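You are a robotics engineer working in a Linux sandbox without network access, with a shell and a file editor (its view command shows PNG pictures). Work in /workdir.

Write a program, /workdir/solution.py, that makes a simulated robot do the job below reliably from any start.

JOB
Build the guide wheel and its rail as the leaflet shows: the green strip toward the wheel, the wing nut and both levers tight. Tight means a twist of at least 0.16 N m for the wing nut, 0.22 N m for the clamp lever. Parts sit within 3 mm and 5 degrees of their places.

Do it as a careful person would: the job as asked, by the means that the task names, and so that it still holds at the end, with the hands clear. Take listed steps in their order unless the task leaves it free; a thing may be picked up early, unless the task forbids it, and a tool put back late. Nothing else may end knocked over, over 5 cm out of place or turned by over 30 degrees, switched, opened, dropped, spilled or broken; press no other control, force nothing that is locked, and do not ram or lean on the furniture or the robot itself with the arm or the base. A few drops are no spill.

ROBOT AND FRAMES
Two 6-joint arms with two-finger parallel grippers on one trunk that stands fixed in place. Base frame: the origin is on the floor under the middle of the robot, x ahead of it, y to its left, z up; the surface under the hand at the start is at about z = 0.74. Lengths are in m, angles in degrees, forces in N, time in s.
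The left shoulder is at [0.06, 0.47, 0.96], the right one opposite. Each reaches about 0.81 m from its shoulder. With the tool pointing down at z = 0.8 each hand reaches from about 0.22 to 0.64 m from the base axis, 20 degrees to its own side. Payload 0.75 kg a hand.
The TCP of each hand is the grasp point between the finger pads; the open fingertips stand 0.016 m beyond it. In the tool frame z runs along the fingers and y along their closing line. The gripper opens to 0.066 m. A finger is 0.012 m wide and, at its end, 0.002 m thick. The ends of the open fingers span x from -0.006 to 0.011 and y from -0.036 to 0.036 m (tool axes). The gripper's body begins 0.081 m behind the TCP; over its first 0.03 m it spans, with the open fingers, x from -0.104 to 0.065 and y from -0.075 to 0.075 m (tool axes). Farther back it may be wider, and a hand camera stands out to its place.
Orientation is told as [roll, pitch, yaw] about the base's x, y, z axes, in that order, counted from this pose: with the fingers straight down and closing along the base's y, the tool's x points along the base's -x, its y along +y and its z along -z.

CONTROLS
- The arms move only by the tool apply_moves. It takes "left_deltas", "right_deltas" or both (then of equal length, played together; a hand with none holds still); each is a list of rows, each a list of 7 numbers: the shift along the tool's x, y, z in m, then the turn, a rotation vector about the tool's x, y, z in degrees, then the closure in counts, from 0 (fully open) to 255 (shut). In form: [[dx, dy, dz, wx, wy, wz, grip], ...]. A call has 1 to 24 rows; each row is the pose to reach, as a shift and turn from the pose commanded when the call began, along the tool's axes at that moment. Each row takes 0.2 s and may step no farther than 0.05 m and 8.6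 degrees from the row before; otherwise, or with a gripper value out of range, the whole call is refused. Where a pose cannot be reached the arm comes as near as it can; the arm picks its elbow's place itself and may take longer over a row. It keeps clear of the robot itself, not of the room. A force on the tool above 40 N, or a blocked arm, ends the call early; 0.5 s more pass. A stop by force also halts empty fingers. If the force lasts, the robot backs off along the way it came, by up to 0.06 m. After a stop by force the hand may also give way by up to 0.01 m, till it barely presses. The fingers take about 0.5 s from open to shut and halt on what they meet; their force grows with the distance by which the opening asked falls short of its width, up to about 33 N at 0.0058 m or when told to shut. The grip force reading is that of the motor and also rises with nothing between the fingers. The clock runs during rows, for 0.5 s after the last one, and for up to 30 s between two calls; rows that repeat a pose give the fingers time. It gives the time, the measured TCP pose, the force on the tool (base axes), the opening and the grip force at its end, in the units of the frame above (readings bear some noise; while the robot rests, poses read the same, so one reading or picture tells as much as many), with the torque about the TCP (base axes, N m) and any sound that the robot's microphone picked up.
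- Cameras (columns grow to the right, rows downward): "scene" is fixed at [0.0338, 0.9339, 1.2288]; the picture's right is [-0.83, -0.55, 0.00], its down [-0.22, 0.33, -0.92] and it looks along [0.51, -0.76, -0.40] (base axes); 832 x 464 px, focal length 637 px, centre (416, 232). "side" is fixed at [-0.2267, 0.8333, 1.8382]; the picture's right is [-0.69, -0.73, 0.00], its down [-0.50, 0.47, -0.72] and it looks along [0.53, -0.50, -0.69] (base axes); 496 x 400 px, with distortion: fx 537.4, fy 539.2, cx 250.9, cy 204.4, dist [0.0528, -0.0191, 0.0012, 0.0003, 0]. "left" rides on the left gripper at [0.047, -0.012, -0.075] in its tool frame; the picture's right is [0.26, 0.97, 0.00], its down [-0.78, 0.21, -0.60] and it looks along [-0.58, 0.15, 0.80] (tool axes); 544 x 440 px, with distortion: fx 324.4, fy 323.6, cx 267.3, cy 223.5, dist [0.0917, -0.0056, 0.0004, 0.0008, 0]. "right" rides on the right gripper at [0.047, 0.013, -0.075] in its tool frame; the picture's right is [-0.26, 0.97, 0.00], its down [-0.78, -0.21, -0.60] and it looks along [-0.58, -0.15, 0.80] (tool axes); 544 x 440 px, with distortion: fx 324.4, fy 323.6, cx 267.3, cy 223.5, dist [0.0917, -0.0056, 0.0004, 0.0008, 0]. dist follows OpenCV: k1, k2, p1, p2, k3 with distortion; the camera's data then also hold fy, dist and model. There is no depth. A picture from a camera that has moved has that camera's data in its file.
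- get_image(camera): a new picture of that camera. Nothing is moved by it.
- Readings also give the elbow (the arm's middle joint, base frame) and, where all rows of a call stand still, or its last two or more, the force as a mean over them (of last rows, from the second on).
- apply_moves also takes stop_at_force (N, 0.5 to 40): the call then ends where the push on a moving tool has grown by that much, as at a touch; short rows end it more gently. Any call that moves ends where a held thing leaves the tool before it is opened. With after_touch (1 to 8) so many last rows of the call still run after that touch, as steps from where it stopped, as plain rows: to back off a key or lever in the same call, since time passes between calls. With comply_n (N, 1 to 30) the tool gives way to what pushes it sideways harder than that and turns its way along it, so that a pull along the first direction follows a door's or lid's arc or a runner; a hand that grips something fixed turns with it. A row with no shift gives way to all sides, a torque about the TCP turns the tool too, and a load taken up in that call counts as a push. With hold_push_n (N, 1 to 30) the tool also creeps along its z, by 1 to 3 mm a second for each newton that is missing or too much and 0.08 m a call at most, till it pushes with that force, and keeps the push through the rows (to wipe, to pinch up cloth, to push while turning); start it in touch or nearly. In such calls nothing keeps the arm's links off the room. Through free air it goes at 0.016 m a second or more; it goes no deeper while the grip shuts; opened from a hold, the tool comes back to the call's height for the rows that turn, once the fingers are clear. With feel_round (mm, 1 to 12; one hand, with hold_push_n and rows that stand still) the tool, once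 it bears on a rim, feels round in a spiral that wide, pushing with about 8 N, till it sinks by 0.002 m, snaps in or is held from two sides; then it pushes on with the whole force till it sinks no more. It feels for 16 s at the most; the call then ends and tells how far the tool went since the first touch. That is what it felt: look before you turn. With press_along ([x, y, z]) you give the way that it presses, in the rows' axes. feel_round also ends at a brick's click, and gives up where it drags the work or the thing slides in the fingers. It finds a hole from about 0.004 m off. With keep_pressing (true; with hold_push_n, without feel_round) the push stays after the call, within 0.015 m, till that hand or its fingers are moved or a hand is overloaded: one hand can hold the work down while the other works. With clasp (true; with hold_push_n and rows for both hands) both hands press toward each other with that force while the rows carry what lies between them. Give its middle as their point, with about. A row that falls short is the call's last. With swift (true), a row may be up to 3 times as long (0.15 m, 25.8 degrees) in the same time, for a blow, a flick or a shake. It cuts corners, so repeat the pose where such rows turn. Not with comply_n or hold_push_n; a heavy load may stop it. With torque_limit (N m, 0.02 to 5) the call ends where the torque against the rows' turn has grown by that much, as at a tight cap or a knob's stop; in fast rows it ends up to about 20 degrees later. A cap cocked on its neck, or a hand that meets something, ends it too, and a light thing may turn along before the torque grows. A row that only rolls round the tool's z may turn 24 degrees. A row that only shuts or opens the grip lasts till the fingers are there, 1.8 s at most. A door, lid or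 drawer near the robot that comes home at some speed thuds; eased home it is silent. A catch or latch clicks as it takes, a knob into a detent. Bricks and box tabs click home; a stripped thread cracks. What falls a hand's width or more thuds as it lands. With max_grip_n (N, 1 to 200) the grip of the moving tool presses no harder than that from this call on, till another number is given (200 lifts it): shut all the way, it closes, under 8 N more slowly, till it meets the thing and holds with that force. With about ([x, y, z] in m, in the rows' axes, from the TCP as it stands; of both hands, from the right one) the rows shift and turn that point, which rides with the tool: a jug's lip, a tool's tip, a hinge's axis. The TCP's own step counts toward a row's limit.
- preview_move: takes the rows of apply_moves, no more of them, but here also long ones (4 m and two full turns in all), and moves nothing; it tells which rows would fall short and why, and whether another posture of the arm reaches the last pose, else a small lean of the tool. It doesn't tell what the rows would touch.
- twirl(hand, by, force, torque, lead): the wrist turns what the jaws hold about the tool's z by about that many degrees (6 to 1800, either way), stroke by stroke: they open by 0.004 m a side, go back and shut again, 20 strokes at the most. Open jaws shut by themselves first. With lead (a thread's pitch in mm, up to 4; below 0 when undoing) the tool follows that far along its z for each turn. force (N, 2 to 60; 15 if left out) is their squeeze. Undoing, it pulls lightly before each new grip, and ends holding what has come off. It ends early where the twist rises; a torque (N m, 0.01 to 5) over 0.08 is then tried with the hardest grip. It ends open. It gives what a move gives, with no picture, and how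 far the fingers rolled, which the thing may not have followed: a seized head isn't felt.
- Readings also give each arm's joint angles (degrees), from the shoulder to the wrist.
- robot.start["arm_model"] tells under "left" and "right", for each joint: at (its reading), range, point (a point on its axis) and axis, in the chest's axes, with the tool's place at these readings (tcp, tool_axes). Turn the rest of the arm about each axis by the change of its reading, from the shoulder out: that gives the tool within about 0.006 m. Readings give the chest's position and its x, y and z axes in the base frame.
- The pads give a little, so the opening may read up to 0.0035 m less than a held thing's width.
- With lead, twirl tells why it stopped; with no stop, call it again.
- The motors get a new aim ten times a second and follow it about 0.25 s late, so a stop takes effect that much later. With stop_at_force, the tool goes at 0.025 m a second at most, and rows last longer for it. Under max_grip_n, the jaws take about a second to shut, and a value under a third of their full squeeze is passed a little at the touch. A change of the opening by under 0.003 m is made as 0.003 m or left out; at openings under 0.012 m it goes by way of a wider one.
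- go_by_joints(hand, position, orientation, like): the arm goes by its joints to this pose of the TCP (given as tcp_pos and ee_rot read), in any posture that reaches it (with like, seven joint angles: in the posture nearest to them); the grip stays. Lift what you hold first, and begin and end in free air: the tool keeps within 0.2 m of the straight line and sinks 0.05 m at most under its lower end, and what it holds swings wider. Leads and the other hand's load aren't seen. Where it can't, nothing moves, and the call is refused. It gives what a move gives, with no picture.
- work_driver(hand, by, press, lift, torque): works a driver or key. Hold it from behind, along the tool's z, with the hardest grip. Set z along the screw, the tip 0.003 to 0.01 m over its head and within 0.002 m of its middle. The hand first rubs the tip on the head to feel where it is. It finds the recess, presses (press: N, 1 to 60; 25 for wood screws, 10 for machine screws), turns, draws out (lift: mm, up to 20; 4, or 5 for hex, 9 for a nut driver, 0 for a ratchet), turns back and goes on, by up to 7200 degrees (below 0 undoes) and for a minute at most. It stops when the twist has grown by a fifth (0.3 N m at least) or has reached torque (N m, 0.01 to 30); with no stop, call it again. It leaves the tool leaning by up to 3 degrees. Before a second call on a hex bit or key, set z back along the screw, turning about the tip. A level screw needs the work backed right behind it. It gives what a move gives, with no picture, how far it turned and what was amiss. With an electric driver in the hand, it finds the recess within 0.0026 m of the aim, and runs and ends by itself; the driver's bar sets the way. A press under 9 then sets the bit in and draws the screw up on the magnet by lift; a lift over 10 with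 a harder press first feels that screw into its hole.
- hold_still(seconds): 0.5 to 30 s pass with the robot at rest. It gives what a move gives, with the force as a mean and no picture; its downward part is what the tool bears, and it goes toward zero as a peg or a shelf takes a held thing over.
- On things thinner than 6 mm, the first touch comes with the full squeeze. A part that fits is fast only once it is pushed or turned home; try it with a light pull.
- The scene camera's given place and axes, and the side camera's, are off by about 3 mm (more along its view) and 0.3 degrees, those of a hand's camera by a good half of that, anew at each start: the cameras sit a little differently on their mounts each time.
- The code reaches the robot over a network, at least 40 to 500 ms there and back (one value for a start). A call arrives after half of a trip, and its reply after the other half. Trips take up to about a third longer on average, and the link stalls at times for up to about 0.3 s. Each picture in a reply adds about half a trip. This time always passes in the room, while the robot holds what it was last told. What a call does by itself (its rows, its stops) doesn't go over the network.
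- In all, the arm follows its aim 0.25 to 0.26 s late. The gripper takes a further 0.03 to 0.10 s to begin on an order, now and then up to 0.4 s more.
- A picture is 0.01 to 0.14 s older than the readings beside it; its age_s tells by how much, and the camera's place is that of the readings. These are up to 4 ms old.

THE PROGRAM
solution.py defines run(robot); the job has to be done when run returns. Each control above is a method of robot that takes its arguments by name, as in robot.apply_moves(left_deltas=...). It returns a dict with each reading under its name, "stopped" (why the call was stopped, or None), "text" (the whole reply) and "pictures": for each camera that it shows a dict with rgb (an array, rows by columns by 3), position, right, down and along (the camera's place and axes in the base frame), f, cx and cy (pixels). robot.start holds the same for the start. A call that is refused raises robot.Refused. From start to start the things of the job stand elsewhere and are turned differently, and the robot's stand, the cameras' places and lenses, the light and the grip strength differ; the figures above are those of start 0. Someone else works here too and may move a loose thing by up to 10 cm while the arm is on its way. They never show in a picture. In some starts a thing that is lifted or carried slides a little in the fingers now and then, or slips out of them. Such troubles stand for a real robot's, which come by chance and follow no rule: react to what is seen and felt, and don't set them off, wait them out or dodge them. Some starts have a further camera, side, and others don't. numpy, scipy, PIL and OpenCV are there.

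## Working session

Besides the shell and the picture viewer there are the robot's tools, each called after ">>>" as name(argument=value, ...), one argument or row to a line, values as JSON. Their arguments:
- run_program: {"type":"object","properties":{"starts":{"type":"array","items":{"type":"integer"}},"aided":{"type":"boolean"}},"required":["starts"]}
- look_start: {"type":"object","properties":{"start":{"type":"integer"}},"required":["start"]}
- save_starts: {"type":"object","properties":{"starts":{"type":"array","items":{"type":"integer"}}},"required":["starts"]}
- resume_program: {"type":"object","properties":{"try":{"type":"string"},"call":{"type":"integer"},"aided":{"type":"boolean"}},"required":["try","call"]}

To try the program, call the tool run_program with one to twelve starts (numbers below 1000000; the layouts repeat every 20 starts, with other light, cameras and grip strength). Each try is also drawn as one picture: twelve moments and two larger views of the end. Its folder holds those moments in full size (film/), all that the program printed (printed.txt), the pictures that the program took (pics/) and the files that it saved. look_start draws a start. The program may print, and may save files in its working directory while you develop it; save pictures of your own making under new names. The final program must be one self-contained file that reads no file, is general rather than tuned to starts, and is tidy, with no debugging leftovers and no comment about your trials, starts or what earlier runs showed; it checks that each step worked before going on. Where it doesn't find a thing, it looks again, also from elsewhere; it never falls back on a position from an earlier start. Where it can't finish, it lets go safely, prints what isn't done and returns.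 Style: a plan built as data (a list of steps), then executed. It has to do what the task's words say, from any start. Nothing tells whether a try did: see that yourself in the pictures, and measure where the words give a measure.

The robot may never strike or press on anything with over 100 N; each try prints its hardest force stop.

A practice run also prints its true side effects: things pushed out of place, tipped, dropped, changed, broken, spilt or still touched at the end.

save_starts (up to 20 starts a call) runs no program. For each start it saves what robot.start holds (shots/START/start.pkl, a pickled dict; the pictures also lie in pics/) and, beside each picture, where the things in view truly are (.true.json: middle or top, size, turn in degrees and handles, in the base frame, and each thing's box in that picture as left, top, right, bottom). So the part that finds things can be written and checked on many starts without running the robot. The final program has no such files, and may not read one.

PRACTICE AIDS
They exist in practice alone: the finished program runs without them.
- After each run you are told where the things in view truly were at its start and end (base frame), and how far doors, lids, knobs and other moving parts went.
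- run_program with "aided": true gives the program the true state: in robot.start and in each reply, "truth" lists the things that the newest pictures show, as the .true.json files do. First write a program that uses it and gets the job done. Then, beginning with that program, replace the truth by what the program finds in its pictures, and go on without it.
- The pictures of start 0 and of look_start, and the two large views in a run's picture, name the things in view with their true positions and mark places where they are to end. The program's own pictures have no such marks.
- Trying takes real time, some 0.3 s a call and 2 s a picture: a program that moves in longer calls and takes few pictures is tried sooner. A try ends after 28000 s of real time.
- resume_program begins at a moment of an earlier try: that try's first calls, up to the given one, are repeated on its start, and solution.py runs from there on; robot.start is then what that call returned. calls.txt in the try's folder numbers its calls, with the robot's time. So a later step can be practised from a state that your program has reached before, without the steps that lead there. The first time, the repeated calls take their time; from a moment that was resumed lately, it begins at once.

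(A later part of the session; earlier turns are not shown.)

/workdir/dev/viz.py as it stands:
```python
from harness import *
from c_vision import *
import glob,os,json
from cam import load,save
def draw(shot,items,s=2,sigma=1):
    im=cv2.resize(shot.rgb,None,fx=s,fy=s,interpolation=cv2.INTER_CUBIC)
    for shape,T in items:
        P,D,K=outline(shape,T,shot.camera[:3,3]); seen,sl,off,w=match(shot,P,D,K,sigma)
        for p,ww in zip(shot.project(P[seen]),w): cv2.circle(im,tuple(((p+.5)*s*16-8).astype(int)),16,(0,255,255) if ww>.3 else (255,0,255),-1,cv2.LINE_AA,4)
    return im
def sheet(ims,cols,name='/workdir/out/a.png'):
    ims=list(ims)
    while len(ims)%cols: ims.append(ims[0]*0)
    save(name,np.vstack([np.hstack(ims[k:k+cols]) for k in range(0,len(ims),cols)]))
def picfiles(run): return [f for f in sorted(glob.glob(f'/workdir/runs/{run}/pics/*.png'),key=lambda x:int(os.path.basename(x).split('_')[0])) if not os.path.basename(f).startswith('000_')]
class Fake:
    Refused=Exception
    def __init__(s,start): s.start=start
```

```bash
cd /workdir; cat src/g_planner.py src/e_parts.py
```

```text
from f_room import *  # DEV


# ---------------------------------------------------------------- choosing grasps

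PAD = np.array([3, 0, 6]) * MM
Grasp = namedtuple("Grasp", "hold width opening loose cost family")
Place = namedtuple("Place", "kind post seat")
Move = namedtuple("Move", "arm grasp goal")


def pinch(height, azimuth, lean, aside=0):
    """The tool's pose in a part's frame, with the middle of the pads at a height (mm) on its axis or beside it."""
    R = leaning(azimuth * DEG, lean * DEG)
    return pose(UP * height * MM + R @ ([0, aside * MM, 0] - PAD), R)


def grasps(width, heights, leans, best, azimuths=None, aside=(0,), play=(26, 12), frame=np.eye(4), toll=0,
           lenience=15, slack=10, fits=True):
    """Pinches of a part, the first heights and plays being the better; those that fit it alike share a family."""
    return [Grasp(frame @ pinch(height, azimuth, lean, offset), width * MM, min((width + room) * MM, JAW),
                  (width + slack) * MM, toll + 0.6 * i + 1.2 * j + ((lean - best) / lenience) ** 2,
                  fits and (height, lean, offset, azimuths and azimuth))
            for i, height in enumerate(heights) for j, room in enumerate(play) for lean in leans
            for offset in aside for azimuth in azimuths or range(0, 360, 10)]


LEANS = range(15, 56, 5)
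ENDWAYS = (-20, -10, 0, 10, 20, 160, 170, 180, 190, 200)
SIDEWAYS = rx(-np.pi / 2)
GRASPS = {
    "bush": grasps(31.7, [14, 16], LEANS, 30),
    "disc": grasps(32, [38, 45], LEANS, 25),
    "tyre": grasps(18.4, [30, 33], LEANS, 35, aside=(-44.6, 44.6), play=[18], toll=-2, slack=6),
    "hub": grasps(51.8, [38], LEANS, 25, play=[14]),
    "bearing": grasps(31.4, [20], LEANS, 25),
    "spacer": grasps(23.8, [13.5], LEANS, 25),
    "nut": grasps(24, [13.5], LEANS, 20, ENDWAYS)
    + grasps(47.2, [25], range(0, 51, 10), 10, (90, 270), play=[18], toll=1, fits=False)
    + [grasp for x in (-18, 18) for grasp in grasps(6, [23], range(0, 51, 10), 10, ENDWAYS, play=[14],
                                                    frame=pose([x * MM, 0, 0]), toll=2, fits=False)],
    "sleeve": grasps(32.7, [28, 38], LEANS, 25),
    "rail": grasps(35, [14], range(0, 51, 10), 10, (0, 180), frame=pose([0, 4.3 * MM, 0]), fits=False),
    "lever": grasps(31.6, [10], range(45, 61, 5), 50, [-90], play=[18])
    + [grasp for side in (1, -1) for rise in (0, 4, 7) for skew in (0, -10, 10, -20, 20) for grasp in grasps(
        30 + abs(skew) / 4, [0, -5, 5], side * np.arange(35, 146, 5), 85 * side, [-90 * side], lenience=30,
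        frame=pose([0, rise * MM, 16 * MM], ry(skew * DEG)), toll=rise / 4 + abs(skew) / 12, fits=False)]
    + grasps(43, [0, 5], range(0, 56, 5), 10, ENDWAYS, frame=pose([0, 0, 21.5 * MM], SIDEWAYS), toll=0.5, fits=False)
    + grasps(9, [5, 9], range(0, 56, 5), 10, ENDWAYS, frame=pose([0.032, 0, 0.0385], SIDEWAYS), toll=1.5, fits=False),
}
WEIGHTS = {"disc": 5.0, "tyre": 2.0, "hub": 1.0, "sleeve": 1.0, "rail": 3.3}
THREADED = ("nut", "lever")
SWING = 30 * DEG
HOVER = 22 * MM
DETOUR = 2.5
SPOT_ROWS = np.r_[-48:-24:6, -24:24:4, 24:49:6] / 100


def backed(T, distance):
    return T @ pose([0, 0, -distance])


def approach(tool):
    """The poses by which the open hand comes to a grasp; it looks from the first."""
    return [backed(raised(tool, 14 * MM), 60 * MM), raised(tool, 14 * MM), tool]


def strain(q, load):
    """How awkward postures are: stretched out, with a straight wrist, twisted far or near a joint's end."""
    beyond = np.maximum(q - JOINT_HIGH, JOINT_LOW - q).max(-1) / DEG
    _, _, elbow, twist, bend, roll = np.moveaxis(q / DEG, -1, 0)
    cost = ((np.minimum(elbow + 55 - 4.5 * load, 0) / 11) ** 2 + (np.minimum(bend - 28, 0) / 14) ** 2
            + 0.6 * (twist / 90) ** 2 + 0.3 * (roll / 120) ** 2 + (np.maximum(beyond + 8, 0) / 4) ** 2)
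    return np.where(beyond < 0, cost, np.inf)


def follow(arm, poses, load=0):
    """The strain of passing through poses, for one run of poses or many side by side."""
    q = postures(arm.shoulder, np.array(poses)) - arm.errors[:6]
    smooth = (np.abs(np.diff(q, axis=0)) < 50 * DEG).all((0, -1))
    return np.where(smooth, strain(q, load).max(0), np.inf)


def cheapest(options, extra, bound=np.inf):
    """The least total cost and its option, of (cost, option) pairs whose extra cost is worked out on demand."""
    best = (bound, None)
    for cost, option in sorted(options, key=lambda pair: pair[0]):
        if cost >= best[0]:
            break
        total = cost + extra(option)
        if total < best[0]:
            best = total, option
    return best


class Planner:
    """Finds an arm, a grasp and, where need be, a stop on the bench that get a part to its place."""

    def __init__(self, room, arms, thing, gone=(), ahead=()):
        self.room, self.thing, self.load = room, thing, WEIGHTS.get(thing.kind, 0)
        self.others = room.contents(thing, *gone) + list(ahead)
        self.solids = Solids(self.others)
        self.arms, self.grasps = list(arms.values()), GRASPS[thing.kind]
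        self.holds = np.array([grasp.hold for grasp in self.grasps])
        self.tolls = np.array([grasp.cost for grasp in self.grasps])
        self.far_ends = {}

    def crowding(self, arm, poses, opening, solids):
        """The cost of passing close to things with the hand; what lies under it may be closer."""
        skin, least = hand_skin(arm.side, opening), np.inf
        for tool in poses:
            least = min(least, self.room.clearance(skin, raised(tool, 3 * MM), solids, 6 * MM))
            if least < 1.5 * MM:
                return np.inf
        return (max(6 * MM - least, 0) / (2 * MM)) ** 2

    def with_strain(self, T, costs):
        """Costs by arm and grasp, with the strain of grasping the part at pose T added."""
        axes = T[2, :3] @ self.holds[:, :3, :3]
        costs = np.where((axes[:, 2] < -0.45) & (np.abs(axes[:, 1]) < 0.25), costs + 10 * axes[:, 1] ** 2, np.inf)
        for row, arm in zip(costs, self.arms):
            hopeful = np.isfinite(row)
            row[hopeful] += follow(arm, approach(T @ self.holds[hopeful]), self.load)
        return costs

    def with_crowding(self, T, costs, bound=np.inf, wanted=1):
        """Costs by arm and grasp, with crowding at pose T added, for as many of the cheapest as are wanted."""
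        totals, solids = np.full(costs.shape, np.inf), Solids([(self.thing.shape, T), *self.others])
        for i in zip(*np.unravel_index(np.argsort(costs, axis=None), costs.shape)):
            if costs[i] >= bound or (totals <= costs[i] + 0.2).sum() >= wanted:
                break
            grasp = self.grasps[i[1]]
            poses = approach(T @ grasp.hold)[::-1]
            totals[i] = costs[i] + self.crowding(self.arms[i[0]], poses, grasp.opening, solids)
        return totals

    def choice(self, costs, goal=None):
        """The least of the costs, and the move that goes with it."""
        i, j = np.unravel_index(costs.argmin(), costs.shape)
        return costs[i, j], Move(self.arms[i], self.grasps[j], goal) if costs[i, j] < np.inf else None

    def fitting(self, arm, place, grasp):
        """Cost and seated pose of the best way down a post."""
        goals = np.array([pose(self.room.over(place.post, place.seat), rz(a * DEG)) for a in range(0, 360, 10)])
        tools, tip = goals @ grasp.hold, POSTS[place.post][2] - place.seat
        swing = [raised(goals @ pose(R=rz(-turn)) @ grasp.hold, tip - 5 * MM) for turn in np.linspace(0, SWING, 4)]
        down = swing if place.kind in THREADED else [tools]
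        poses = np.array([raised(tools, tip + HOVER), *down, *approach(down[-1])[1::-1]])
        cost, i = cheapest(zip(follow(arm, poses, self.load), range(len(goals))),
                           lambda i: self.crowding(arm, poses[1:, i], grasp.loose, self.solids))
        return cost, None if i is None else goals[i]

    def onward(self, T, place):
        """Costs of going from pose T straight to a place, by arm and grasp, but for the crowding at T."""
        if place not in self.far_ends:
            families = {grasp.family: grasp for grasp in self.grasps if grasp.family}
            ends = [{family: self.fitting(arm, place, grasp)[0] for family, grasp in families.items()}
                    for arm in self.arms]
            self.far_ends[place] = np.array([[end.get(grasp.family, np.inf) for grasp in self.grasps] for end in ends])
        return self.with_strain(T, self.tolls + self.far_ends[place])

    def takings(self, wanted=1):
        """Costs of the easiest ways to take the part as it lies."""
        T = self.thing.pose
        return self.with_crowding(T, self.with_strain(T, np.tile(self.tolls, (len(self.arms), 1))), wanted=wanted)

    def spots(self):
        """Poses on the bench where the part, lying as it does, has room all round."""
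        thing = self.thing
        turns = range(0, 360, 30) if thing.kind in THREADED or tilt_of(thing.pose) > 0.5 else range(0, 360, 60)
        resting = moved(thing.pose, [*-thing.middle[:2], self.room.plate[2, 3] - put(thing.pose, thing.skin)[:, 2].min()])
        for x, y, turn in itertools.product((-0.15, -0.115, -0.04, 0.05), SPOT_ROWS, turns):
            T = pose([*put(self.room.plate, [x, y, 0])[:2], 0], rz(turn * DEG)) @ resting
            points = put(T, thing.skin[::3])
            if self.room.on_bench(points, 0.02) and self.solids.gap(points, enough=0.02) >= 0.02:
                yield T

    def staging(self, goals, onward=None, bound=np.inf):
        """The best move that lays the part at one of the goals, counting the costs of going on from there."""
        takings, best, options = self.takings(np.inf), (bound, None), []
        for T in goals:
            later = onward(T) if onward else np.zeros(1)
            if later.min() < bound:
                there = self.with_strain(T, takings)
                options.append((there.min() + later.min(), len(options), T, there, later))
        for tried, (rough, _, T, there, later) in enumerate(sorted(options)):
            if rough >= best[0] - 0.1 * tried:
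                break
            later = self.with_crowding(T, later, best[0] - there.min()).min() if onward else 0
            if later < best[0]:
                cost, move = self.choice(self.with_crowding(T, there, best[0] - later), T)
                best = min(best, (cost + later, move), key=lambda pair: pair[0])
        return best if best[1] else (np.inf, None)

    def next_move(self, place):
        """A move straight to the place, or else one that leaves the part better placed on the bench."""
        best = self.choice(self.with_crowding(self.thing.pose, self.onward(self.thing.pose, place)))
        if best[0] > DETOUR + 1:
            cost, move = self.staging(self.spots(), lambda T: self.onward(T, place), best[0] - DETOUR)
            best = (cost + DETOUR, move) if move else best
        return best
from d_calibration import *  # DEV


# ---------------------------------------------------------------- the parts

FACE, SILHOUETTE = "rim crease bore", "rim foot sides"
SCARLET, BLUE = (0.8, -0.8, 0), (0, -1.1, 0.85)
WING = [[10, 4.4], [23.6, 10.4], [23.6, 22.8], [21.1, 24.8], [4, 16.9]]
HOLE = 0.115

# Each frame stands in the middle of the part's underside, as it is fitted.
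SHAPES = {
    "bush": [Prism(circle(15.85), 0, 14.2, {"crease bore": RED, "rim": (0.6, 0, -0.6), "foot sides": (0, 0, -1)}, 6.45, 1)],
    "disc": [Prism(circle(79.8), 0, 3.5, {"rim crease": ANY}, 6.3, 0.5),
             Prism(circle(33.8), 3.5, 6, {"rim": ANY}, 6.3),
             Prism(circle(16), 6, 50, {"rim crease sides": ANY, "bore": RED}, 6.3, 1, 0)],
    "tyre": [Prism(circle(53.8), 0, 35.8, {SILHOUETTE: (0.7, 0, -0.7), "bore": RED}, 35.4, 3.6, 57)],
    "hub": [Prism(circle(35.2), 0, 20, {"foot sides": RED}, 16.4, 1),
            Prism(circle(44.2), 20, 24, {"rim crease": RED}, 16.4, 0.7),
            Prism(circle(25.9), 24, 37.2, {FACE: RED}, 16.4, 0.7)],
    "bearing": [Prism(circle(15.7), 0, 15.9, {FACE: RED}, 6.4, 0.8),
                Prism(circle(13.4), 16.1, 16.2, {FACE: (-1, 0, 0)}, 8.9)],
    "spacer": [Prism(circle(11.9), 0, 11.9, {"crease bore": (1.5, 0, 0), SILHOUETTE: (0, -0.6, -0.6)}, 6.3, 0.7)],
    "nut": [Prism(circle(12), 0, 15.4, {SILHOUETTE: SCARLET, "crease bore": RED}, 4.1, 0.7),
            *[Prism(WING, -3, 3, {SILHOUETTE: SCARLET}, 0, 1, at=pose(R=rz(a) @ rx(np.pi / 2))) for a in (0, np.pi)]],
    "sleeve": [Prism(circle(16.35), 0, 42, {"crease bore": RED, SILHOUETTE: ANY}, 4.6, 0.8)],
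    "rail": [Prism(rectangle(-149.8, 149.8, -13.2, 12.8), 0, 15.8, {"rim crease": RED}, 0, 0.7),
             Prism([[-149.8, 12.8], [149.8, 12.8], [134.3, 21.8], [-134.3, 21.8]], 0, 15.4, {SILHOUETTE: (0, 0.8, -1)}),
             *[Prism(circle(5.6), 15.7, 15.8, {"bore": RED}, 4.6, at=pose([x, 0, 0])) for x in (HOLE, -HOLE)]],
    "lever": [Prism(circle(15.8), 0, 16, {SILHOUETTE: BLUE}, 4.2, 1),
              Prism(circle(14), 16, 42.9, {SILHOUETTE: BLUE}, 0, 4.5),
              Prism([[6, -9.1], [61.3, -5.6], [61.3, 5.6], [6, 9.1]], 34.1, 42.9, {SILHOUETTE: BLUE}, 0, 1.5)],
}
# How a lever lies on its side, with the handle along x.
LYING = pose([0, 0, 0.0175], rx(95 * DEG) @ rz(-7 * DEG))
```

View /workdir/runs/042_start2/film.png

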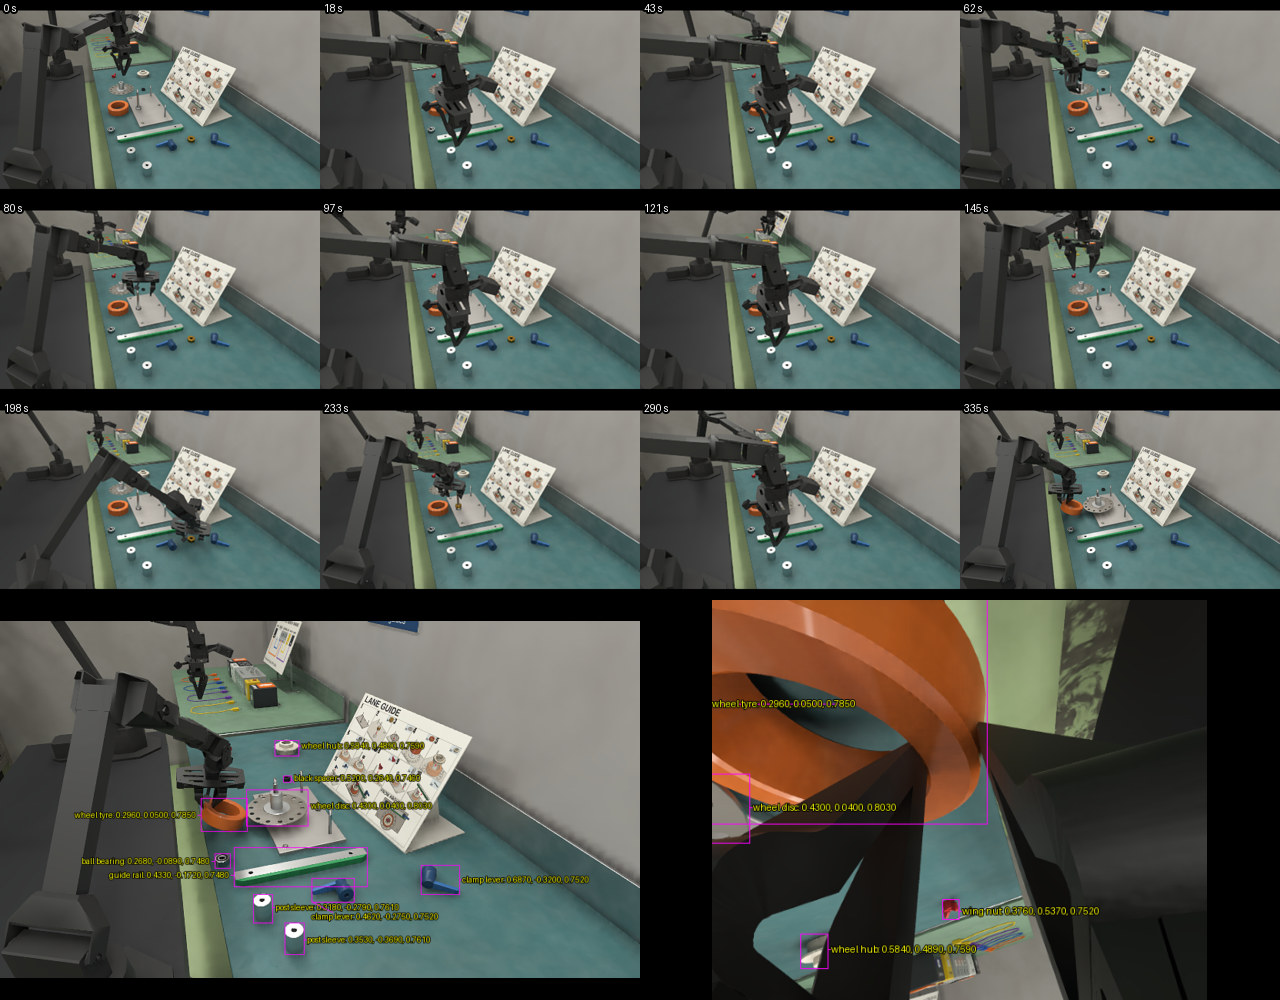

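```bash
cd /workdir; f(){ grep -n "STEP $2 " runs/042_start$1/log.txt | cut -d: -f1; }; a=$(f 4 14); dev/lg 042_start4 $a,$((a+62))p | cut -c1-170
```

```text
sed: -e expression #1, char 9: extra characters after command
```

```bash
cd /workdir; cat > dev/st <<'E'
#!/bin/bash
# st RUN STEP [skip] [count] [grep]
a=$(grep -n "^STEP $2 " /workdir/runs/$1/log.txt | head -1 | cut -d: -f1); a=$((a+${3:-0}))
/workdir/dev/lg $1 $a,$((a+${4:-60})) | sed 's/stopped \(in row [0-9]* \)\?(\(left\|right\) hand): the force on the tool passed[^<]*/\1FORCE /; s/ sd \[[^]]*\]//; s/ w 0\.0/ w/' | grep -E "${5:-.}" | cut -c1-165
E
chmod +x dev/st; dev/st 042_start4 14 0 62
```

```text
STEP 14 start the left lever cpu 172
PLAN lever left 2.9 ('right', (10, 60, 0, -90), 32, False)
go travel l n828 [-21. 16. -7. -10. 71. 26.] [0.48 0.28 1.] |F| 14 
go travel l n829 [-5. -21. 33. 0. 77. -6.] [0.31 0.45 1.] |F| 8 
go travel r n830 [-0. 15. 3. 13. 75. -46.] [0.47 -0.43 0.96] |F| 13 
go travel r n831 [-15. -3. 14. -2. 88. -2.] [0.35 -0.56 1.02] |F| 11 
 glance s124 1 0.00
go travel r n834 [-38. 25. 24. 30. 67. 48.] [0.36 -0.59 0.82] |F| 5 
 see 76 s125 lying lever 0.66/116 [-1.9 1.7 0.2] [0.7 1. 1.] at [368.8 -531.8 758.6] yaw -14
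jaws r n837 t1164 tcp [361.8 -583.8 820.2] err [-0.6 0.4 -1.5] [-0. 0.2 -0.3] F [1.3, -1.9, 3.8] w495 
come_to r n838 t1166 tcp [363.7 -547.4 775.8] err [-1.5 -0.1 0.5] [0.2 -0.1 0.2] F [0.5, -1.2, 4.4] w495 
 see 77 s126 lying lever 0.47/145 [0.4 0.3 0.1] [-0.2 -0.9 1.1] at [368.6 -532.8 759.8] yaw -14
come_to r n841 t1169 tcp [365.2 -548.1 769.] err [0.1 0.1 -0.3] [0.1 0.1 -0.3] F [-5.4, 3.1, 4.5] w495 
settle r n842 t1170 tcp [365.9 -548.3 762.5] err [0.7 -0.1 0.2] [0.2 -0. -0.1] F [-4.9, 3.0, 4.6] w495 
jaws r n843 t1172 tcp [366.4 -548.5 762.5] err [1.2 -0.3 0.1] [0.1 -0.1 -0.2] F [-3.3, 2.1, 5.3] w31 
lift r n844 t1173 tcp [364.8 -547. 789.3] err [-1.6 1.4 -2.6] [0.3 0.2 0.] F [6.4, -3.3, -8.3] w31 part [368.2 -531.6 46.4]
 see 78 s127 hold lever 0.47/116 [0. 0.2 -0.8] [-0. -0.3 0.6] at [368. -531.9 787.1] yaw -15
go travel r n847 [-32. 21. 27. 33. 60. 49.] [0.39 -0.57 0.83] |F| 8 
go travel r n848 [9. 30. 8. -34. 38. 79.] [0.57 -0.46 0.84] |F| 9 
go travel r n849 [51. 38. -11. -100. 17. 108.] [0.53 0.02 0.95] |F| 12 
go travel r n850 [51. 45. -10. -101. 17. 109.] [0.52 0.01 0.86] |F| 2 
 see 79 s128 hold lever 0.52/115 [-0. 0.3 -0.2] [-0. 0. 0.1] at [526.9 5.6 841.] yaw 120
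enter r n853 t1190 tcp [524.6 3.2 847.4] err [-1. -0.8 -3.] [-0.3 0.5 -0.1] F [-0.7, -1.1, 3.2] w31 part [527.6 4.7 92.3]
enter r n854 t1191 tcp [526. 4.7 844.6] err [0.5 0.7 0.3] [-0.2 0.2 -0.] F [-6.2, -7.3, 5.8] w31 part [529.1 6.2 89.6]
enter r n855 t1192 tcp [526.2 4.8 840.9] err [0.7 0.8 1.5] [-0. -0.1 -0.] F [-3.7, -4.6, 4.6] w31 part [529.4 6.4 85.8]
sink r n856 t1193 tcp [525.2 4.9 829.9] err [-0.3 1. 1.5] [-0. -0.1 -0.] F [-6.9, -6.8, 6.2] w31 part [528.4 6.5 74.8]
start_thread r n857 t1196 tcp [525.4 7.1 830.2] err [0.2 1.4 1.8] [-0.1 -0.3 0.4] F [-6.5, -12.7, 3.8] w31 part [529. 6.9 75.1]
start_thread r n858 t1197 tcp [525.2 7. 830.3] err [0. 1.3 -9.9] [-0.1 0.3 0.8] F [3.1, 1.6, -1.5] w31 STOP in row 4 FORCE 
go start_thread r n859 [59. 60. -34. -73. 50. 98.] [0.53 0.02 0.85] |F| 11 
TROUBLE n859 start the left lever in row 4 FORCE < sen
lift r n860 t1199 tcp [525.4 7. 830.3] err [-0. -0.1 -28.] [-0. 0.5 0.2] F [3.0, 0.7, -1.5] w31 STOP in row 4 FORCE 
go lift r n861 [58. 59. -34. -72. 49. 97.] [0.53 0.02 0.85] |F| 10 
TROUBLE n861 start the left lever in row 4 FORCE < sen
lift r n862 t1202 tcp [525.4 6.9 830.5] err [-0.1 -0.1 -27.9] [0. 0.5 0.2] F [2.9, 1.2, -1.2] w31 STOP in row 4 FORCE 
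go lift r n863 [58. 59. -34. -71. 49. 96.] [0.53 0.02 0.85] |F| 10 
TROUBLE n863 start the left lever in row 4 FORCE < sen
lift r n864 t1204 tcp [525.4 6.8 830.4] err [0. -0.1 -28.] [0. 0.5 0.1] F [3.0, 3.4, -1.8] w31 STOP in row 4 FORCE 
go lift r n865 [58. 59. -34. -70. 49. 95.] [0.53 0.02 0.85] |F| 12 
TROUBLE n865 start the left lever in row 4 FORCE < sen
lift r n866 t1206 tcp [525.4 6.9 830.6] err [-0.1 -0. -27.9] [-0. 0.3 0.3] F [2.4, 2.7, -1.7] w31 STOP in row 4 FORCE 
go lift r n867 [58. 59. -34. -69. 48. 94.] [0.53 0.02 0.85] |F| 11 
TROUBLE n867 start the left lever in row 4 FORCE < sen
```

```bash
cd /workdir; dev/st 042_start5 14 0 200 'PLAN|see|TROUBLE|jaws|lift|find|glance|lay' | head -50; echo; dev/st 042_start9 10 0 130 'PLAN|see|TROUBLE|jaws|lift|find|STEP'| head -50
```

```text
PLAN lever left 5.4 ('right', False, 43, array([317., 43., 758.]))
 glance s160 1 0.00
 glance s161 1 0.24
 see 81 s162 lying lever 0.47/138 [-0.4 -1.4 -0.] [1. 1.1 1.7] at [404.7 -438.1 759.1] yaw -66
jaws r n991 t1234 tcp [381.6 -444.1 835.1] err [-0.6 0.1 -0.5] [0.2 -0.1 0.1] F [2.2, 0.0, 4.0] w656 
 see 82 s163 lying lever 0.39/224 [-0.1 0.7 -0.1] [0.4 -0. 0.2] at [405.1 -438.1 759.2] yaw -66
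jaws r n997 t1241 tcp [386.2 -448.6 764.2] err [0.8 0.2 0.5] [-0. -0.2 -0.2] F [-4.5, -1.1, 4.4] w427 
lift r n998 t1242 tcp [384.4 -448.5 789.2] err [-1.8 0.1 -3.3] [0. 0.8 -0.] F [-1.9, -0.4, -8.7] w427 part [404.1 -437.9 44.]
 see 83 s164 hold lever 0.09/196 [-21.7 -1.4 -1.9] [0.5 -2.6 -1.6] at [404.9 -440.5 783.] yaw -68 #3 of [5 5 1 18 15 1 1 1 0 14]
TROUBLE n1000 start the left lever the lever is not seen well in the fingers < check_hold:38 take:101 shift:132 fetch:170 start_thread:30
 see 84 s165 hold lever 0.09/196 [1.6 -21.8 -2.3] [2.7 0.5 -1.7] at [499.1 -416.9 784.3] yaw 22 #3 of [5 6 6 18 15 0 1 1 2 11]
lay r n1005 t1255 tcp [507.4 -437.2 770.] err [-0.6 0.4 -0.6] [-0.1 0. 0.1] F [3.3, 0.0, 3.3] w427 part [496.8 -417.4 25.]
lay r n1006 t1256 tcp [507.5 -437.6 763.8] err [-0.6 -0.1 2.3] [-0.2 0.1 0.1] F [-4.5, -0.1, 10.7] w427 part [496.8 -417.8 18.8]
jaws r n1008 t1259 tcp [507.5 -437.7 763.9] err [0.1 -0.1 0.1] [-0.1 -0. 0.1] F [-0.7, -0.6, 0.4] w525 part [496.9 -418. 18.8]
jaws r n1011 t1262 tcp [501. -440.1 836.7] err [-0.1 -0. -0.7] [-0. 0.3 0.] F [3.6, 0.6, -5.9] w656 
 see 85 s166 lying lever 0.06/134 [-0. 0.3 -2.9] [6.8 -0.1 0.1] at [503.6 -417.8 757.7] yaw 21
TROUBLE n1013 start the left lever the lever is not where it was < check_lying:24 lay:129 put_down:19 free_hands:33 recover:54
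 find lever 0.85*0.67 [509. -417. 757.] yaw 8
PLAN lever left 5.6 ('right', False, 43, array([324., 41., 758.]))
 glance s170 1 0.00
 glance s171 1 0.04
 see 86 s172 lying lever 0.43/144 [-0.4 0.4 -0.2] [0.3 0.3 1.4] at [509.2 -416.2 758.9] yaw 8
jaws r n1032 t1303 tcp [501.2 -438.2 834.1] err [-0.2 -0. -0.7] [-0.2 0.1 0.] F [12.1, 0.2, -3.2] w656 
 see 87 s173 lying lever 0.39/226 [-0.4 -0. -0.4] [0.1 0.1 0.1] at [509.3 -416.1 759.] yaw 7
jaws r n1039 t1310 tcp [511.2 -438.4 761.9] err [-2.3 -0.4 -1.9] [-0. 0.1 -0.] F [-2.8, -0.7, 3.3] w474 
TROUBLE n1039 start the left lever the fingers do not hold the lever as they should < shut:78 take:98 shift:132 fetch:170 start_thread:30

STEP 10 make way for the rail cpu 127
 see 54 s108 lying lever 0.45/134 [1.8 0.3 -0.4] [-0.2 -0.1 0.2] at [286.1 -92.8 756.3] yaw 34
jaws r n717 t943 tcp [301.4 -110.9 834.5] err [0.7 -0.7 -0.4] [0.1 -0.1 -0.] F [2.0, 1.2, 4.9] w66 
 see 55 s109 lying lever 0.31/214 [-0.4 -0.5 -0.1] [-0.3 -0. -0.4] at [285.9 -92.8 755.9] yaw 34
jaws r n723 t950 tcp [299.7 -110.8 758.6] err [-0.8 -0.6 -1.6] [-0.3 0. 0.] F [0.7, 0.8, 2.4] w469 
TROUBLE n723 make way for the rail the fingers do not hold the lever as they should < shut:78 take:98 shift:132 lay_aside:146 clear_way:36
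jaws r n725 t952 tcp [298.9 -111.2 758.5] err [-0.8 -0.4 -0.1] [-0.1 0.2 0.1] F [0.3, 1.1, 0.5] w528 
jaws r n728 t956 tcp [298.7 -112.3 830.4] err [-0.5 -0.1 -2.1] [-0.1 0.1 -0.2] F [2.8, 4.0, 0.3] w66 
 find lever 0.88*0.61 [287. -95. 756.] yaw 33
 see 56 s115 lying lever 0.46/134 [-0.2 -0.1 0.] [-0.2 0.4 -0.] at [286.5 -95. 756.2] yaw 33
jaws r n747 t991 tcp [301.3 -115.2 833.5] err [0.5 0.1 -0.8] [-0.1 0.1 -0.1] F [1.5, 1.6, 4.5] w66 
 see 57 s116 lying lever 0.32/215 [-0.5 -0.4 -0.2] [-0.2 -0.1 -0.4] at [286.2 -95.1 755.8] yaw 33
jaws r n753 t998 tcp [299.1 -114.3 759.5] err [-1.4 -1.6 -0.8] [-0.3 0.2 0.2] F [-2.7, -4.8, 5.7] w433 
lift r n754 t1000 tcp [299.2 -114.2 787.8] err [0.1 0.1 -2.] [-0.3 0.2 0.3] F [-1.3, -1.9, -9.1] w431 part [286.5 -96.3 44.1]
 see 58 s117 hold lever 0.11/186 [4.2 -18.6 -0.7] [2.5 0.3 -3.4] at [289.2 -95.6 781.] yaw 32 #8 of [8 18 5 19 8 3 3 0 20 1]
TROUBLE n756 make way for the rail the lever is not seen well in the fingers < check_hold:38 take:101 shift:132 lay_aside:146 clear_way:36
 see 59 s118 hold lever 0.12/189 [4. -18.2 -0.7] [1.8 0.8 -1.5] at [457. -362.2 784.7] yaw 32 #3 of [7 22 8 23 9 0 2 0 20 6]
jaws r n764 t1015 tcp [466.2 -381. 759.1] err [0.2 0. 0.1] [-0. -0. 0.2] F [-1.6, 0.4, -0.3] w532 part [453.5 -363. 15.5]
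jaws r n767 t1019 tcp [464.9 -382.7 831.2] err [-0.7 -0.6 -1.8] [-0.2 0.3 0.4] F [-0.6, -0.3, 0.4] w66 
 see 60 s119 lying lever 0.45/133 [0.6 0.6 -11.8] [9.4 2.7 -0.6] at [462.8 -360.3 755.6] yaw 21
 find lever 0.85*0.66 [463. -360. 756.] yaw 21
STEP 11 put a sleeve on the left stud cpu 168
PLAN sleeve left 2.8 ('right', (28, 25, 0, None), 33, array([319., -49., 739.]))
 see 61 s125 lying sleeve 0.62/104 [0.1 0.1 0.3] [-0.7 1. -0.] at [645.7 -153.5 738.9] yaw 0
jaws r n792 t1057 tcp [623.1 -167.5 837.6] err [-1.6 -0.4 -4.4] [-0.1 0.5 0.] F [-14.1, -7.3, 1.0] w59 
 see 62 s126 lying sleeve 0.64/142 [-0. -0. -0.1] [0.3 -0.2 -0.4] at [646. -153.7 738.5] yaw 0
jaws r n798 t1063 tcp [649.1 -152.4 774.2] err [2.9 1.3 0.9] [0.1 -0.6 0.1] F [8.4, 4.2, 0.8] w312 
lift r n799 t1065 tcp [648.6 -153.1 802.9] err [-0.5 -0.7 -1.7] [-0.2 0.2 -0.1] F [1.1, -0.3, -8.3] w312 part [645.6 -154.8 27.2]
 see 63 s127 hold sleeve 0.53/107 [1.2 -2.3 0.1] [1.8 1.1 -2.4] at [647.8 -153.7 765.8] yaw 0
 see 64 s128 hold sleeve 0.52/106 [0.1 -0. 0.1] [-0. -0. -0.1] at [316.8 -49.6 764.7] yaw 0
jaws r n810 t1081 tcp [322.7 -45.6 777.4] err [0.3 0.5 0.1] [0.2 -0. -0.1] F [0.6, 2.3, 1.1] w422 part [320.1 -47.1 -0.7]
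jaws r n813 t1086 tcp [302.3 -55.3 845.9] err [-0. 2.1 -0.7] [0.8 0.1 0.1] F [1.5, 3.2, 0.9] w66 
 see 65 s129 lying sleeve 0.52/102 [-0. 0. 0.8] [0.6 0.3 0.4] at [320.4 -47.4 739.3] yaw 1
PLAN sleeve left 0.2 ('left', (28, 25, 0, None), 33, False)
 see 66 s131 lying sleeve 0.54/105 [0. 0. -0.8] [0.3 1. 0.2] at [320.7 -46.3 739.5] yaw -0
jaws l n826 t1107 tcp [301.2 -30.9 840.7] err [0.1 0.5 -1.7] [-0.1 -0.2 -0.1] F [4.4, -10.2, -4.6] w59 
 see 67 s132 lying sleeve 0.62/143 [-0. -0. -0.7] [-0.5 0.3 -0.1] at [320.2 -46. 739.4] yaw -1
jaws l n832 t1113 tcp [320.8 -45.7 773.3] err [0.5 0.5 -0.7] [0.1 0.1 -0.1] F [-3.4, 8.1, 5.2] w319 
lift l n833 t1115 tcp [320.8 -45.6 800.9] err [-0. 0.1 -2.] [0.2 0. -0.] F [0.0, -1.3, -9.2] w319 part [320.6 -45.3 26.9]
 see 68 s133 hold sleeve 0.53/109 [0.1 0.1 -0.] [0.1 0.1 0.1] at [320.8 -45.6 767.5] yaw -1
 see 69 s134 hold sleeve 0.74/110 [-0.2 0.1 -0.2] [-0.2 -0. 0.] at [540.6 106.6 845.6] yaw -0
jaws l n851 t1137 tcp [538.7 107.1 783.8] err [-0.1 0. -0.1] [0. 0. -0.] F [-1.1, -0.5, -1.5] w429 part [538.5 107.4 9.9]
jaws l n854 t1142 tcp [519.9 123.2 851.5] err [0.6 -0.1 -0.7] [0.4 -0.2 -0.1] F [-0.8, -0.7, 0.5] w66 
 see 70 s135 post sleeve 0.57/83 [-0.1 -0. 0.8] [-0.3 1.2 -0.6] at [538.6 107.7 748.3] yaw 1
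STEP 12 put a sleeve on the right stud cpu 197
PLAN sleeve right 0.4 ('right', (28, 25, 0, None), 33, False)
 see 71 s137 lying sleeve 0.59/104 [0.1 -0.1 1.] [-0.3 0.3 0.5] at [355.7 -291.1 739.2] yaw 2
jaws r n866 t1155 tcp [339.7 -272.8 840.8] err [0.1 -0.5 -1.] [-0. 0.2 -0.1] F [1.7, -0.3, 4.3] w59 
```

```bash
cd /workdir/dev; cat pics.py; python3 pics.py 042_start5 3 0.8 81 82 83 84 85 87
```

```text
import sys,pickle,cv2,numpy as np
from viz import sheet
P=pickle.load(open('/workdir/runs/'+sys.argv[1]+'/pics.pkl','rb')); a=sys.argv[2:]
P=[p if p.ndim==3 else cv2.imdecode(p,1) for p in P]
cols=int(a[0]); sc=float(a[1]); idx=[j for x in a[2:] for j in (range(int(x.split('-')[0]),min(int(x.split('-')[1])+1,len(P))) if '-' in x else [int(x)])] or range(len(P))
sheet([cv2.resize(P[i],None,fx=sc,fy=sc,interpolation=cv2.INTER_AREA if sc<1 else cv2.INTER_CUBIC) for i in idx],cols)
```

View /workdir/out/a.png

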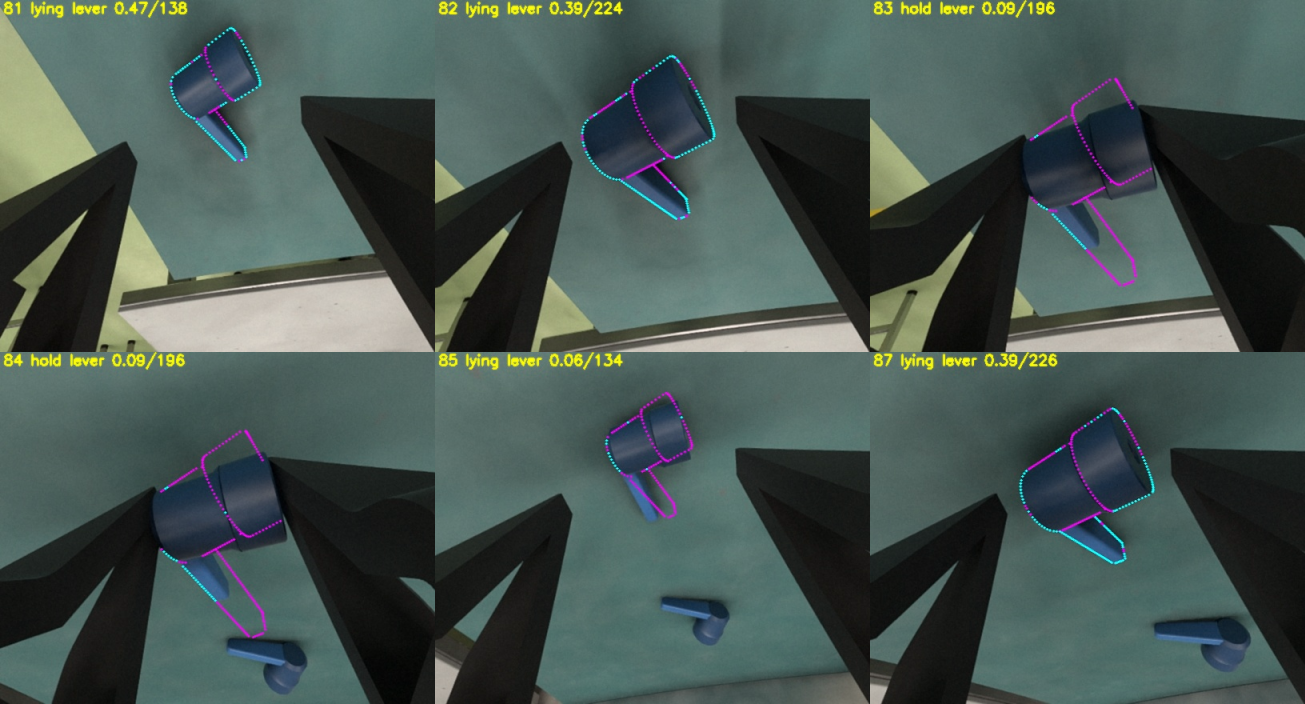

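```bash
cd /workdir; for s in 3 12; do echo == $s; dev/st 042_start$s 14 0 900 'PLAN|see|TROUBLE|STEP|STOP|LENI|FEEL|SOUND' | cut -c1-130| head -52; done
```

```text
== 3
STEP 14 start the left lever cpu 176
PLAN lever left 4.8 ('right', False, 30, array([330., -12., 756.]))
 see 77 s131 lying lever 0.51/127 [-1.7 -1.5 0.] [0.6 0.3 0.1] at [547.3 -275.4 756.6] yaw -166
 see 78 s132 lying lever 0.38/160 [-0.1 -0.5 0.4] [0.1 0.1 0.2] at [547.4 -275.3 756.8] yaw -165
 see 79 s133 hold lever 0.45/136 [-0.3 -0.5 -0.6] [-0.2 -0. -0.2] at [547.3 -275.1 782.9] yaw -166
 see 80 s134 hold lever 0.41/137 [-0.7 1.4 0.2] [0. 0.1 0.6] at [329.7 -12.6 784.1] yaw 134
 see 81 s135 lying lever 0.59/124 [-2.4 0.8 -0.2] [0. 2.4 0.7] at [329.2 -11.6 756.3] yaw 134
PLAN lever left 2.0 ('left', (10, 60, 0, -90), 32, False)
 see 82 s137 lying lever 0.65/125 [1.4 -0.8 0.2] [0.6 1.5 -0.2] at [329.9 -10.1 756.] yaw 134
 see 83 s138 lying lever 0.44/150 [-3.7 -1.5 -0.] [-0.4 0.2 0.6] at [329.5 -9.9 756.7] yaw 134
 see 84 s139 hold lever 0.38/122 [-6.9 10.5 -0.5] [0.3 1.2 4.9] at [329.9 -7.4 790.2] yaw 135 #2 of [40 40 47 15 45 43 22 26 13 30
 see 85 s140 hold lever 0.53/126 [-1.8 -0.7 0.9] [-0.7 -0.1 -0.4] at [582.1 57.3 841.8] yaw 34
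FEEL left [3.6 -3.5 -4.2] then [3.71 -3.71 -3.99]
 see 86 s141 hold lever 0.47/122 [12.1 5.8 0.6] [1.4 -2.6 2.3] at [585.4 50.9 842.] yaw 31 #7 of [41 22 56 15 56 44 30 57 21 55]
TROUBLE n950 start the left lever the lever has slid too far in the fingers < check_hold:42 check_holds:182 check_holds:97 enter:1
 see 87 s142 hold lever 0.40/122 [0.5 0.8 -0.7] [0.6 0.3 -0.] at [411.6 236.2 788.1] yaw 44
 see 88 s143 lying lever 0.52/117 [2.7 -0.4 2.3] [0.9 0.5 -2.1] at [410.4 239. 756.3] yaw 47
PLAN lever left 1.9 ('left', (10, 60, 0, -90), 32, False)
 see 89 s148 lying lever 0.61/125 [-1.2 -0.1 0.9] [-0.6 0.3 -0.6] at [409.8 238.9 755.8] yaw 47
 see 90 s149 lying lever 0.47/148 [-0.7 0.9 -0.1] [0.2 0.1 -0.3] at [410. 239. 755.5] yaw 47
 see 91 s150 hold lever 0.43/121 [-0.1 0.2 -0.3] [0.1 0.2 0.2] at [408.3 241.2 785.6] yaw 47
 see 92 s151 hold lever 0.59/120 [0.2 0.4 0.1] [-0.3 0.1 0.1] at [584.4 53.3 839.1] yaw 30
 see 93 s152 hold lever 0.56/121 [3.4 1.8 1.2] [-0.2 0.8 0.7] at [585.7 54.8 842.4] yaw 31
 see 94 s153 post lever 0.66/147 [0. 0. -88.6] [0. 0.9 -0.1] at [585.2 54.6 813.3] yaw -88 #9 of [94 93 79 83 58 59 55 60 64 97 82
STEP 15 tighten the left lever cpu 287
 see 95 s154 post lever 0.61/113 [0. 0. 93.1] [-0.4 0.9 -0.] at [584.7 54.5 813.3] yaw 5 #3 of [36 37 39 68 37 33 28 28 36 24 32 3
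 see 96 s155 post lever 0.60/111 [-0.1 0. -10.7] [-0.4 0.8 -2.5] at [584.7 54.5 810.8] yaw -6
 see 97 s156 post lever 0.65/111 [-0.1 0. -8.5] [-0.2 1.1 -2.4] at [584.9 54.7 808.4] yaw -14
 see 98 s157 post lever 0.63/98 [-0.1 0. 15.2] [-0.4 0.8 -2.8] at [584.7 54.4 805.6] yaw 1 #1 of [34 62 35 28 21 28 23 22 32 39 39
 see 99 s158 post lever 0.63/108 [-0.1 0. -2.2] [-0.4 0.8 0.2] at [584.7 54.4 805.8] yaw -1
STEP 16 start the right lever cpu 308
PLAN lever right 2.7 ('right', (10, 60, 0, -90), 32, False)
 see 100 s160 lying lever 0.60/125 [-0.3 1.1 -0.3] [-0.2 0.1 0.7] at [516.8 -362.9 757.2] yaw -61
 see 101 s161 lying lever 0.48/142 [0.5 -0.8 0.1] [0.2 0.1 0.2] at [517. -362.8 757.4] yaw -60
 see 102 s162 hold lever 0.50/115 [0.4 0.1 -1.1] [0.8 0.2 0.4] at [517.6 -365.1 787.] yaw -61
 see 103 s163 hold lever 0.43/134 [-11.6 -1. -1.5] [0.4 -6.1 -0.4] at [585.2 -182.3 843.8] yaw -172 #2 of [51 44 57 20 56 36 21 33
FEEL right [-1.7 -4.9 -7.] it sank and bears again, or is held from two sides; the com then [-1.72 -4.9 -7.06]
 see 104 s164 post lever 0.44/114 [0. -0.1 3.1] [-0.1 0.1 3.] at [584.2 -176.5 814.4] yaw 163 #1 of [50 50 45 36 34 36 37 40 44 43
STEP 17 tighten the right lever cpu 318
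 see 105 s165 post lever 0.56/97 [-0.1 -0. 1.8] [-0.1 0.3 -0.] at [584.2 -176.2 814.3] yaw 165
 see 106 s166 post lever 0.61/100 [-0. -0. -10.1] [-0.3 0.3 -2.2] at [584. -176.3 812.1] yaw 154
 see 107 s167 post lever 0.61/103 [-0. 0. -11.2] [-0.2 0.3 -2.7] at [584.1 -176.2 809.4] yaw 143
crank_round r n1397 t1869 tcp [548.5 -176.9 852.3] err [3.6 -22. 0.4] [-1.2 1.2 -1.3] F [5.1, 3.9, 0.1] w STOP in row 1 FORCE 
 see 108 s168 post lever 0.61/100 [-0. -0.1 9.3] [-0.3 0.3 -2.1] at [584. -176.3 807.3] yaw 153
STEP 18 take the hands away cpu 337
== 12
STEP 14 start the left lever cpu 191
PLAN lever left 5.5 ('right', False, 30, array([345., -179., 758.]))
 see 81 s133 lying lever 0.57/118 [-1.2 -1.7 0.1] [-0.1 -1. 1.6] at [462. -284.6 759.1] yaw 129
 see 82 s134 lying lever 0.44/162 [-0.1 -0.3 -0.] [0.1 -0.2 0.5] at [462. -284.9 759.7] yaw 129
 see 83 s135 hold lever 0.43/139 [-0.6 -0.1 0.] [0.5 0.3 -0.4] at [462.9 -283.4 785.8] yaw 129
 see 84 s136 hold lever 0.47/137 [0.5 0.3 0.3] [0. -0.1 -0.2] at [342.9 -178.4 786.1] yaw -170
 see 85 s137 lying lever 0.66/113 [1.2 -2.7 -0.7] [-2.1 0.3 0.6] at [343.5 -177.8 758.9] yaw -172
PLAN lever left 2.6 ('left', (10, 60, 0, -90), 32, False)
 see 86 s139 lying lever 0.70/131 [1. 0.1 0.1] [-0.7 0.4 -0.7] at [342.8 -177.4 758.2] yaw -172
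 see 87 s140 lying lever 0.54/158 [-0. -3. 0.1] [-0.1 0.1 0.] at [342.8 -177.3 758.2] yaw -171
 see 88 s141 hold lever 0.36/134 [1.6 0.4 -3.3] [-0.2 0.9 -0.3] at [337.3 -172. 780.5] yaw -175
go travel l n937 [-65. 54. -38. -1. 35. -164.] [0.34 -0.15 1.16] |F| 7 STOP FORCE 
TROUBLE n938 start the left lever FORCE < go:128 travel
go travel l n939 [-65. 52. -38. -2. 35. -163.] [0.35 -0.16 1.06] |F| 6 STOP FORCE 
TROUBLE n940 start the left lever FORCE < go:128 travel
 see 89 s142 hold lever 0.46/128 [-0.2 0.5 -0.3] [0.2 0.1 -0.] at [459.2 385.2 791.3] yaw 65
 see 90 s143 lying lever 0.64/134 [0.7 -0.2 -0.2] [0.6 0.7 -2.1] at [460.7 384.8 758.] yaw 69
PLAN lever left 1.6 ('left', (10, 60, 0, -90), 32, False)
 see 91 s148 lying lever 0.69/129 [-0.7 -0.7 0.3] [0.7 0.2 0.3] at [460.6 384.8 757.7] yaw 68
 see 92 s149 lying lever 0.50/159 [-1.2 1.4 -0.] [-0.3 -0. -0.1] at [460.3 384.8 757.6] yaw 68
 see 93 s150 hold lever 0.50/128 [-0.6 0.3 0.1] [-0.1 0.1 0.3] at [458.6 385.4 786.] yaw 68
 see 94 s151 hold lever 0.51/132 [-0.2 -0. -0.2] [-0. -0.2 -0.] at [540.9 152.4 841.] yaw 10
FEEL left [-0.6 0.3 -4.1] it sank and bears again, or is held from two sides; the comm then [-0.61 0.26 -4.04]
 see 95 s152 post lever 0.65/133 [-0.1 0.1 6.1] [0.4 0.6 0.3] at [541.8 152.5 815.1] yaw -14 #11 of [86 85 85 59 55 54 53 56 61 56
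STEP 15 tighten the left lever cpu 279
 see 96 s153 post lever 0.64/112 [-0. 0. -0.4] [-0.6 0.2 0.8] at [540.9 152.2 815.9] yaw -14
 see 97 s154 post lever 0.67/110 [0. 0. -4.8] [-1. 0.3 -2.8] at [540.5 152.3 813.2] yaw -19
 see 98 s155 post lever 0.65/92 [0. 0. -5.3] [-0.6 -0. -3.] at [540.8 151.9 810.2] yaw -24
 see 99 s156 post lever 0.56/94 [-0. 0. 13.7] [-0.4 0.1 -2.3] at [541. 152.1 807.8] yaw -10 #1 of [53 53 27 20 21 20 30 22 18 37 3
 see 100 s157 post lever 0.58/94 [-0. 0. -3.4] [-0.4 0.1 -0.1] at [541. 152. 807.7] yaw -14
STEP 16 start the right lever cpu 302
PLAN lever right 5.3 ('right', False, 30, array([288., -373., 756.]))
 see 101 s160 lying lever 0.53/138 [0.7 -5.4 -0.9] [0.8 -0.5 1.5] at [370.1 -244.5 758.8] yaw -93
 see 102 s161 lying lever 0.35/207 [1.4 0.9 0.9] [-0.8 -0.6 0.9] at [369.4 -245. 759.7] yaw -92
 see 103 s162 hold lever 0.56/173 [-0.7 -0. -0.6] [-0.1 -0.1 -0.] at [370.1 -245.2 789.1] yaw -93
 see 104 s163 hold lever 0.57/173 [-0.1 0.1 0.1] [0.1 0. 0.] at [286.4 -372.9 785.7] yaw 27
 see 105 s164 lying lever 0.62/142 [3.1 3.1 1.3] [-1.3 -1.4 2.4] at [284.8 -375. 758.3] yaw 29
PLAN lever right 1.9 ('right', (10, 60, 0, -90), 32, False)
 see 106 s166 lying lever 0.73/116 [-0.9 0.2 0.3] [0.2 1.1 0.9] at [285. -373.9 759.2] yaw 29
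 see 107 s167 lying lever 0.49/150 [-0.6 1.1 0.] [0.1 -0.4 0.3] at [285.1 -374.3 759.4] yaw 29
 see 108 s168 hold lever 0.48/114 [0.3 0.5 0.1] [0.6 -0.3 0.4] at [284.8 -374.6 788.2] yaw 30
 see 109 s169 hold lever 0.51/114 [-0.4 0.2 0.] [-0. -0.3 -0.1] at [540.9 -78.3 844.8] yaw -170
FEEL right [-2. -0.5 -5.1] it sank and bears again, or is held from two sides; the com then [-2.07 -0.57 -5.03]
 see 110 s170 post lever 0.48/129 [-0. 0.1 -0.1] [-0.3 -0.1 0.3] at [539.6 -78.4 816.1] yaw 160
STEP 17 tighten the right lever cpu 335
 see 111 s171 post lever 0.62/102 [-0.1 -0. 1.] [-0.9 0.4 0.5] at [538.9 -77.9 816.6] yaw 161
 see 112 s172 post lever 0.63/102 [-0. 0. -10.6] [-1. 0.3 -3.] at [538.8 -77.9 813.6] yaw 150
 see 113 s173 post lever 0.64/98 [-0. 0. -9.1] [-0.9 0.5 -2.4] at [538.9 -77.7 811.2] yaw 141
crank_round r n1390 t1931 tcp [505.6 -78.3 854.5] err [6.3 -20.1 0.8] [-1.2 0.9 -0.9] F [6.5, 4.6, 2.1] w STOP in row 1 FORCE 
 see 114 s174 post lever 0.65/102 [-0. 0. 11.] [-0.8 0.3 -2.4] at [539. -78. 808.9] yaw 152
STEP 18 take the hands away cpu 353
```

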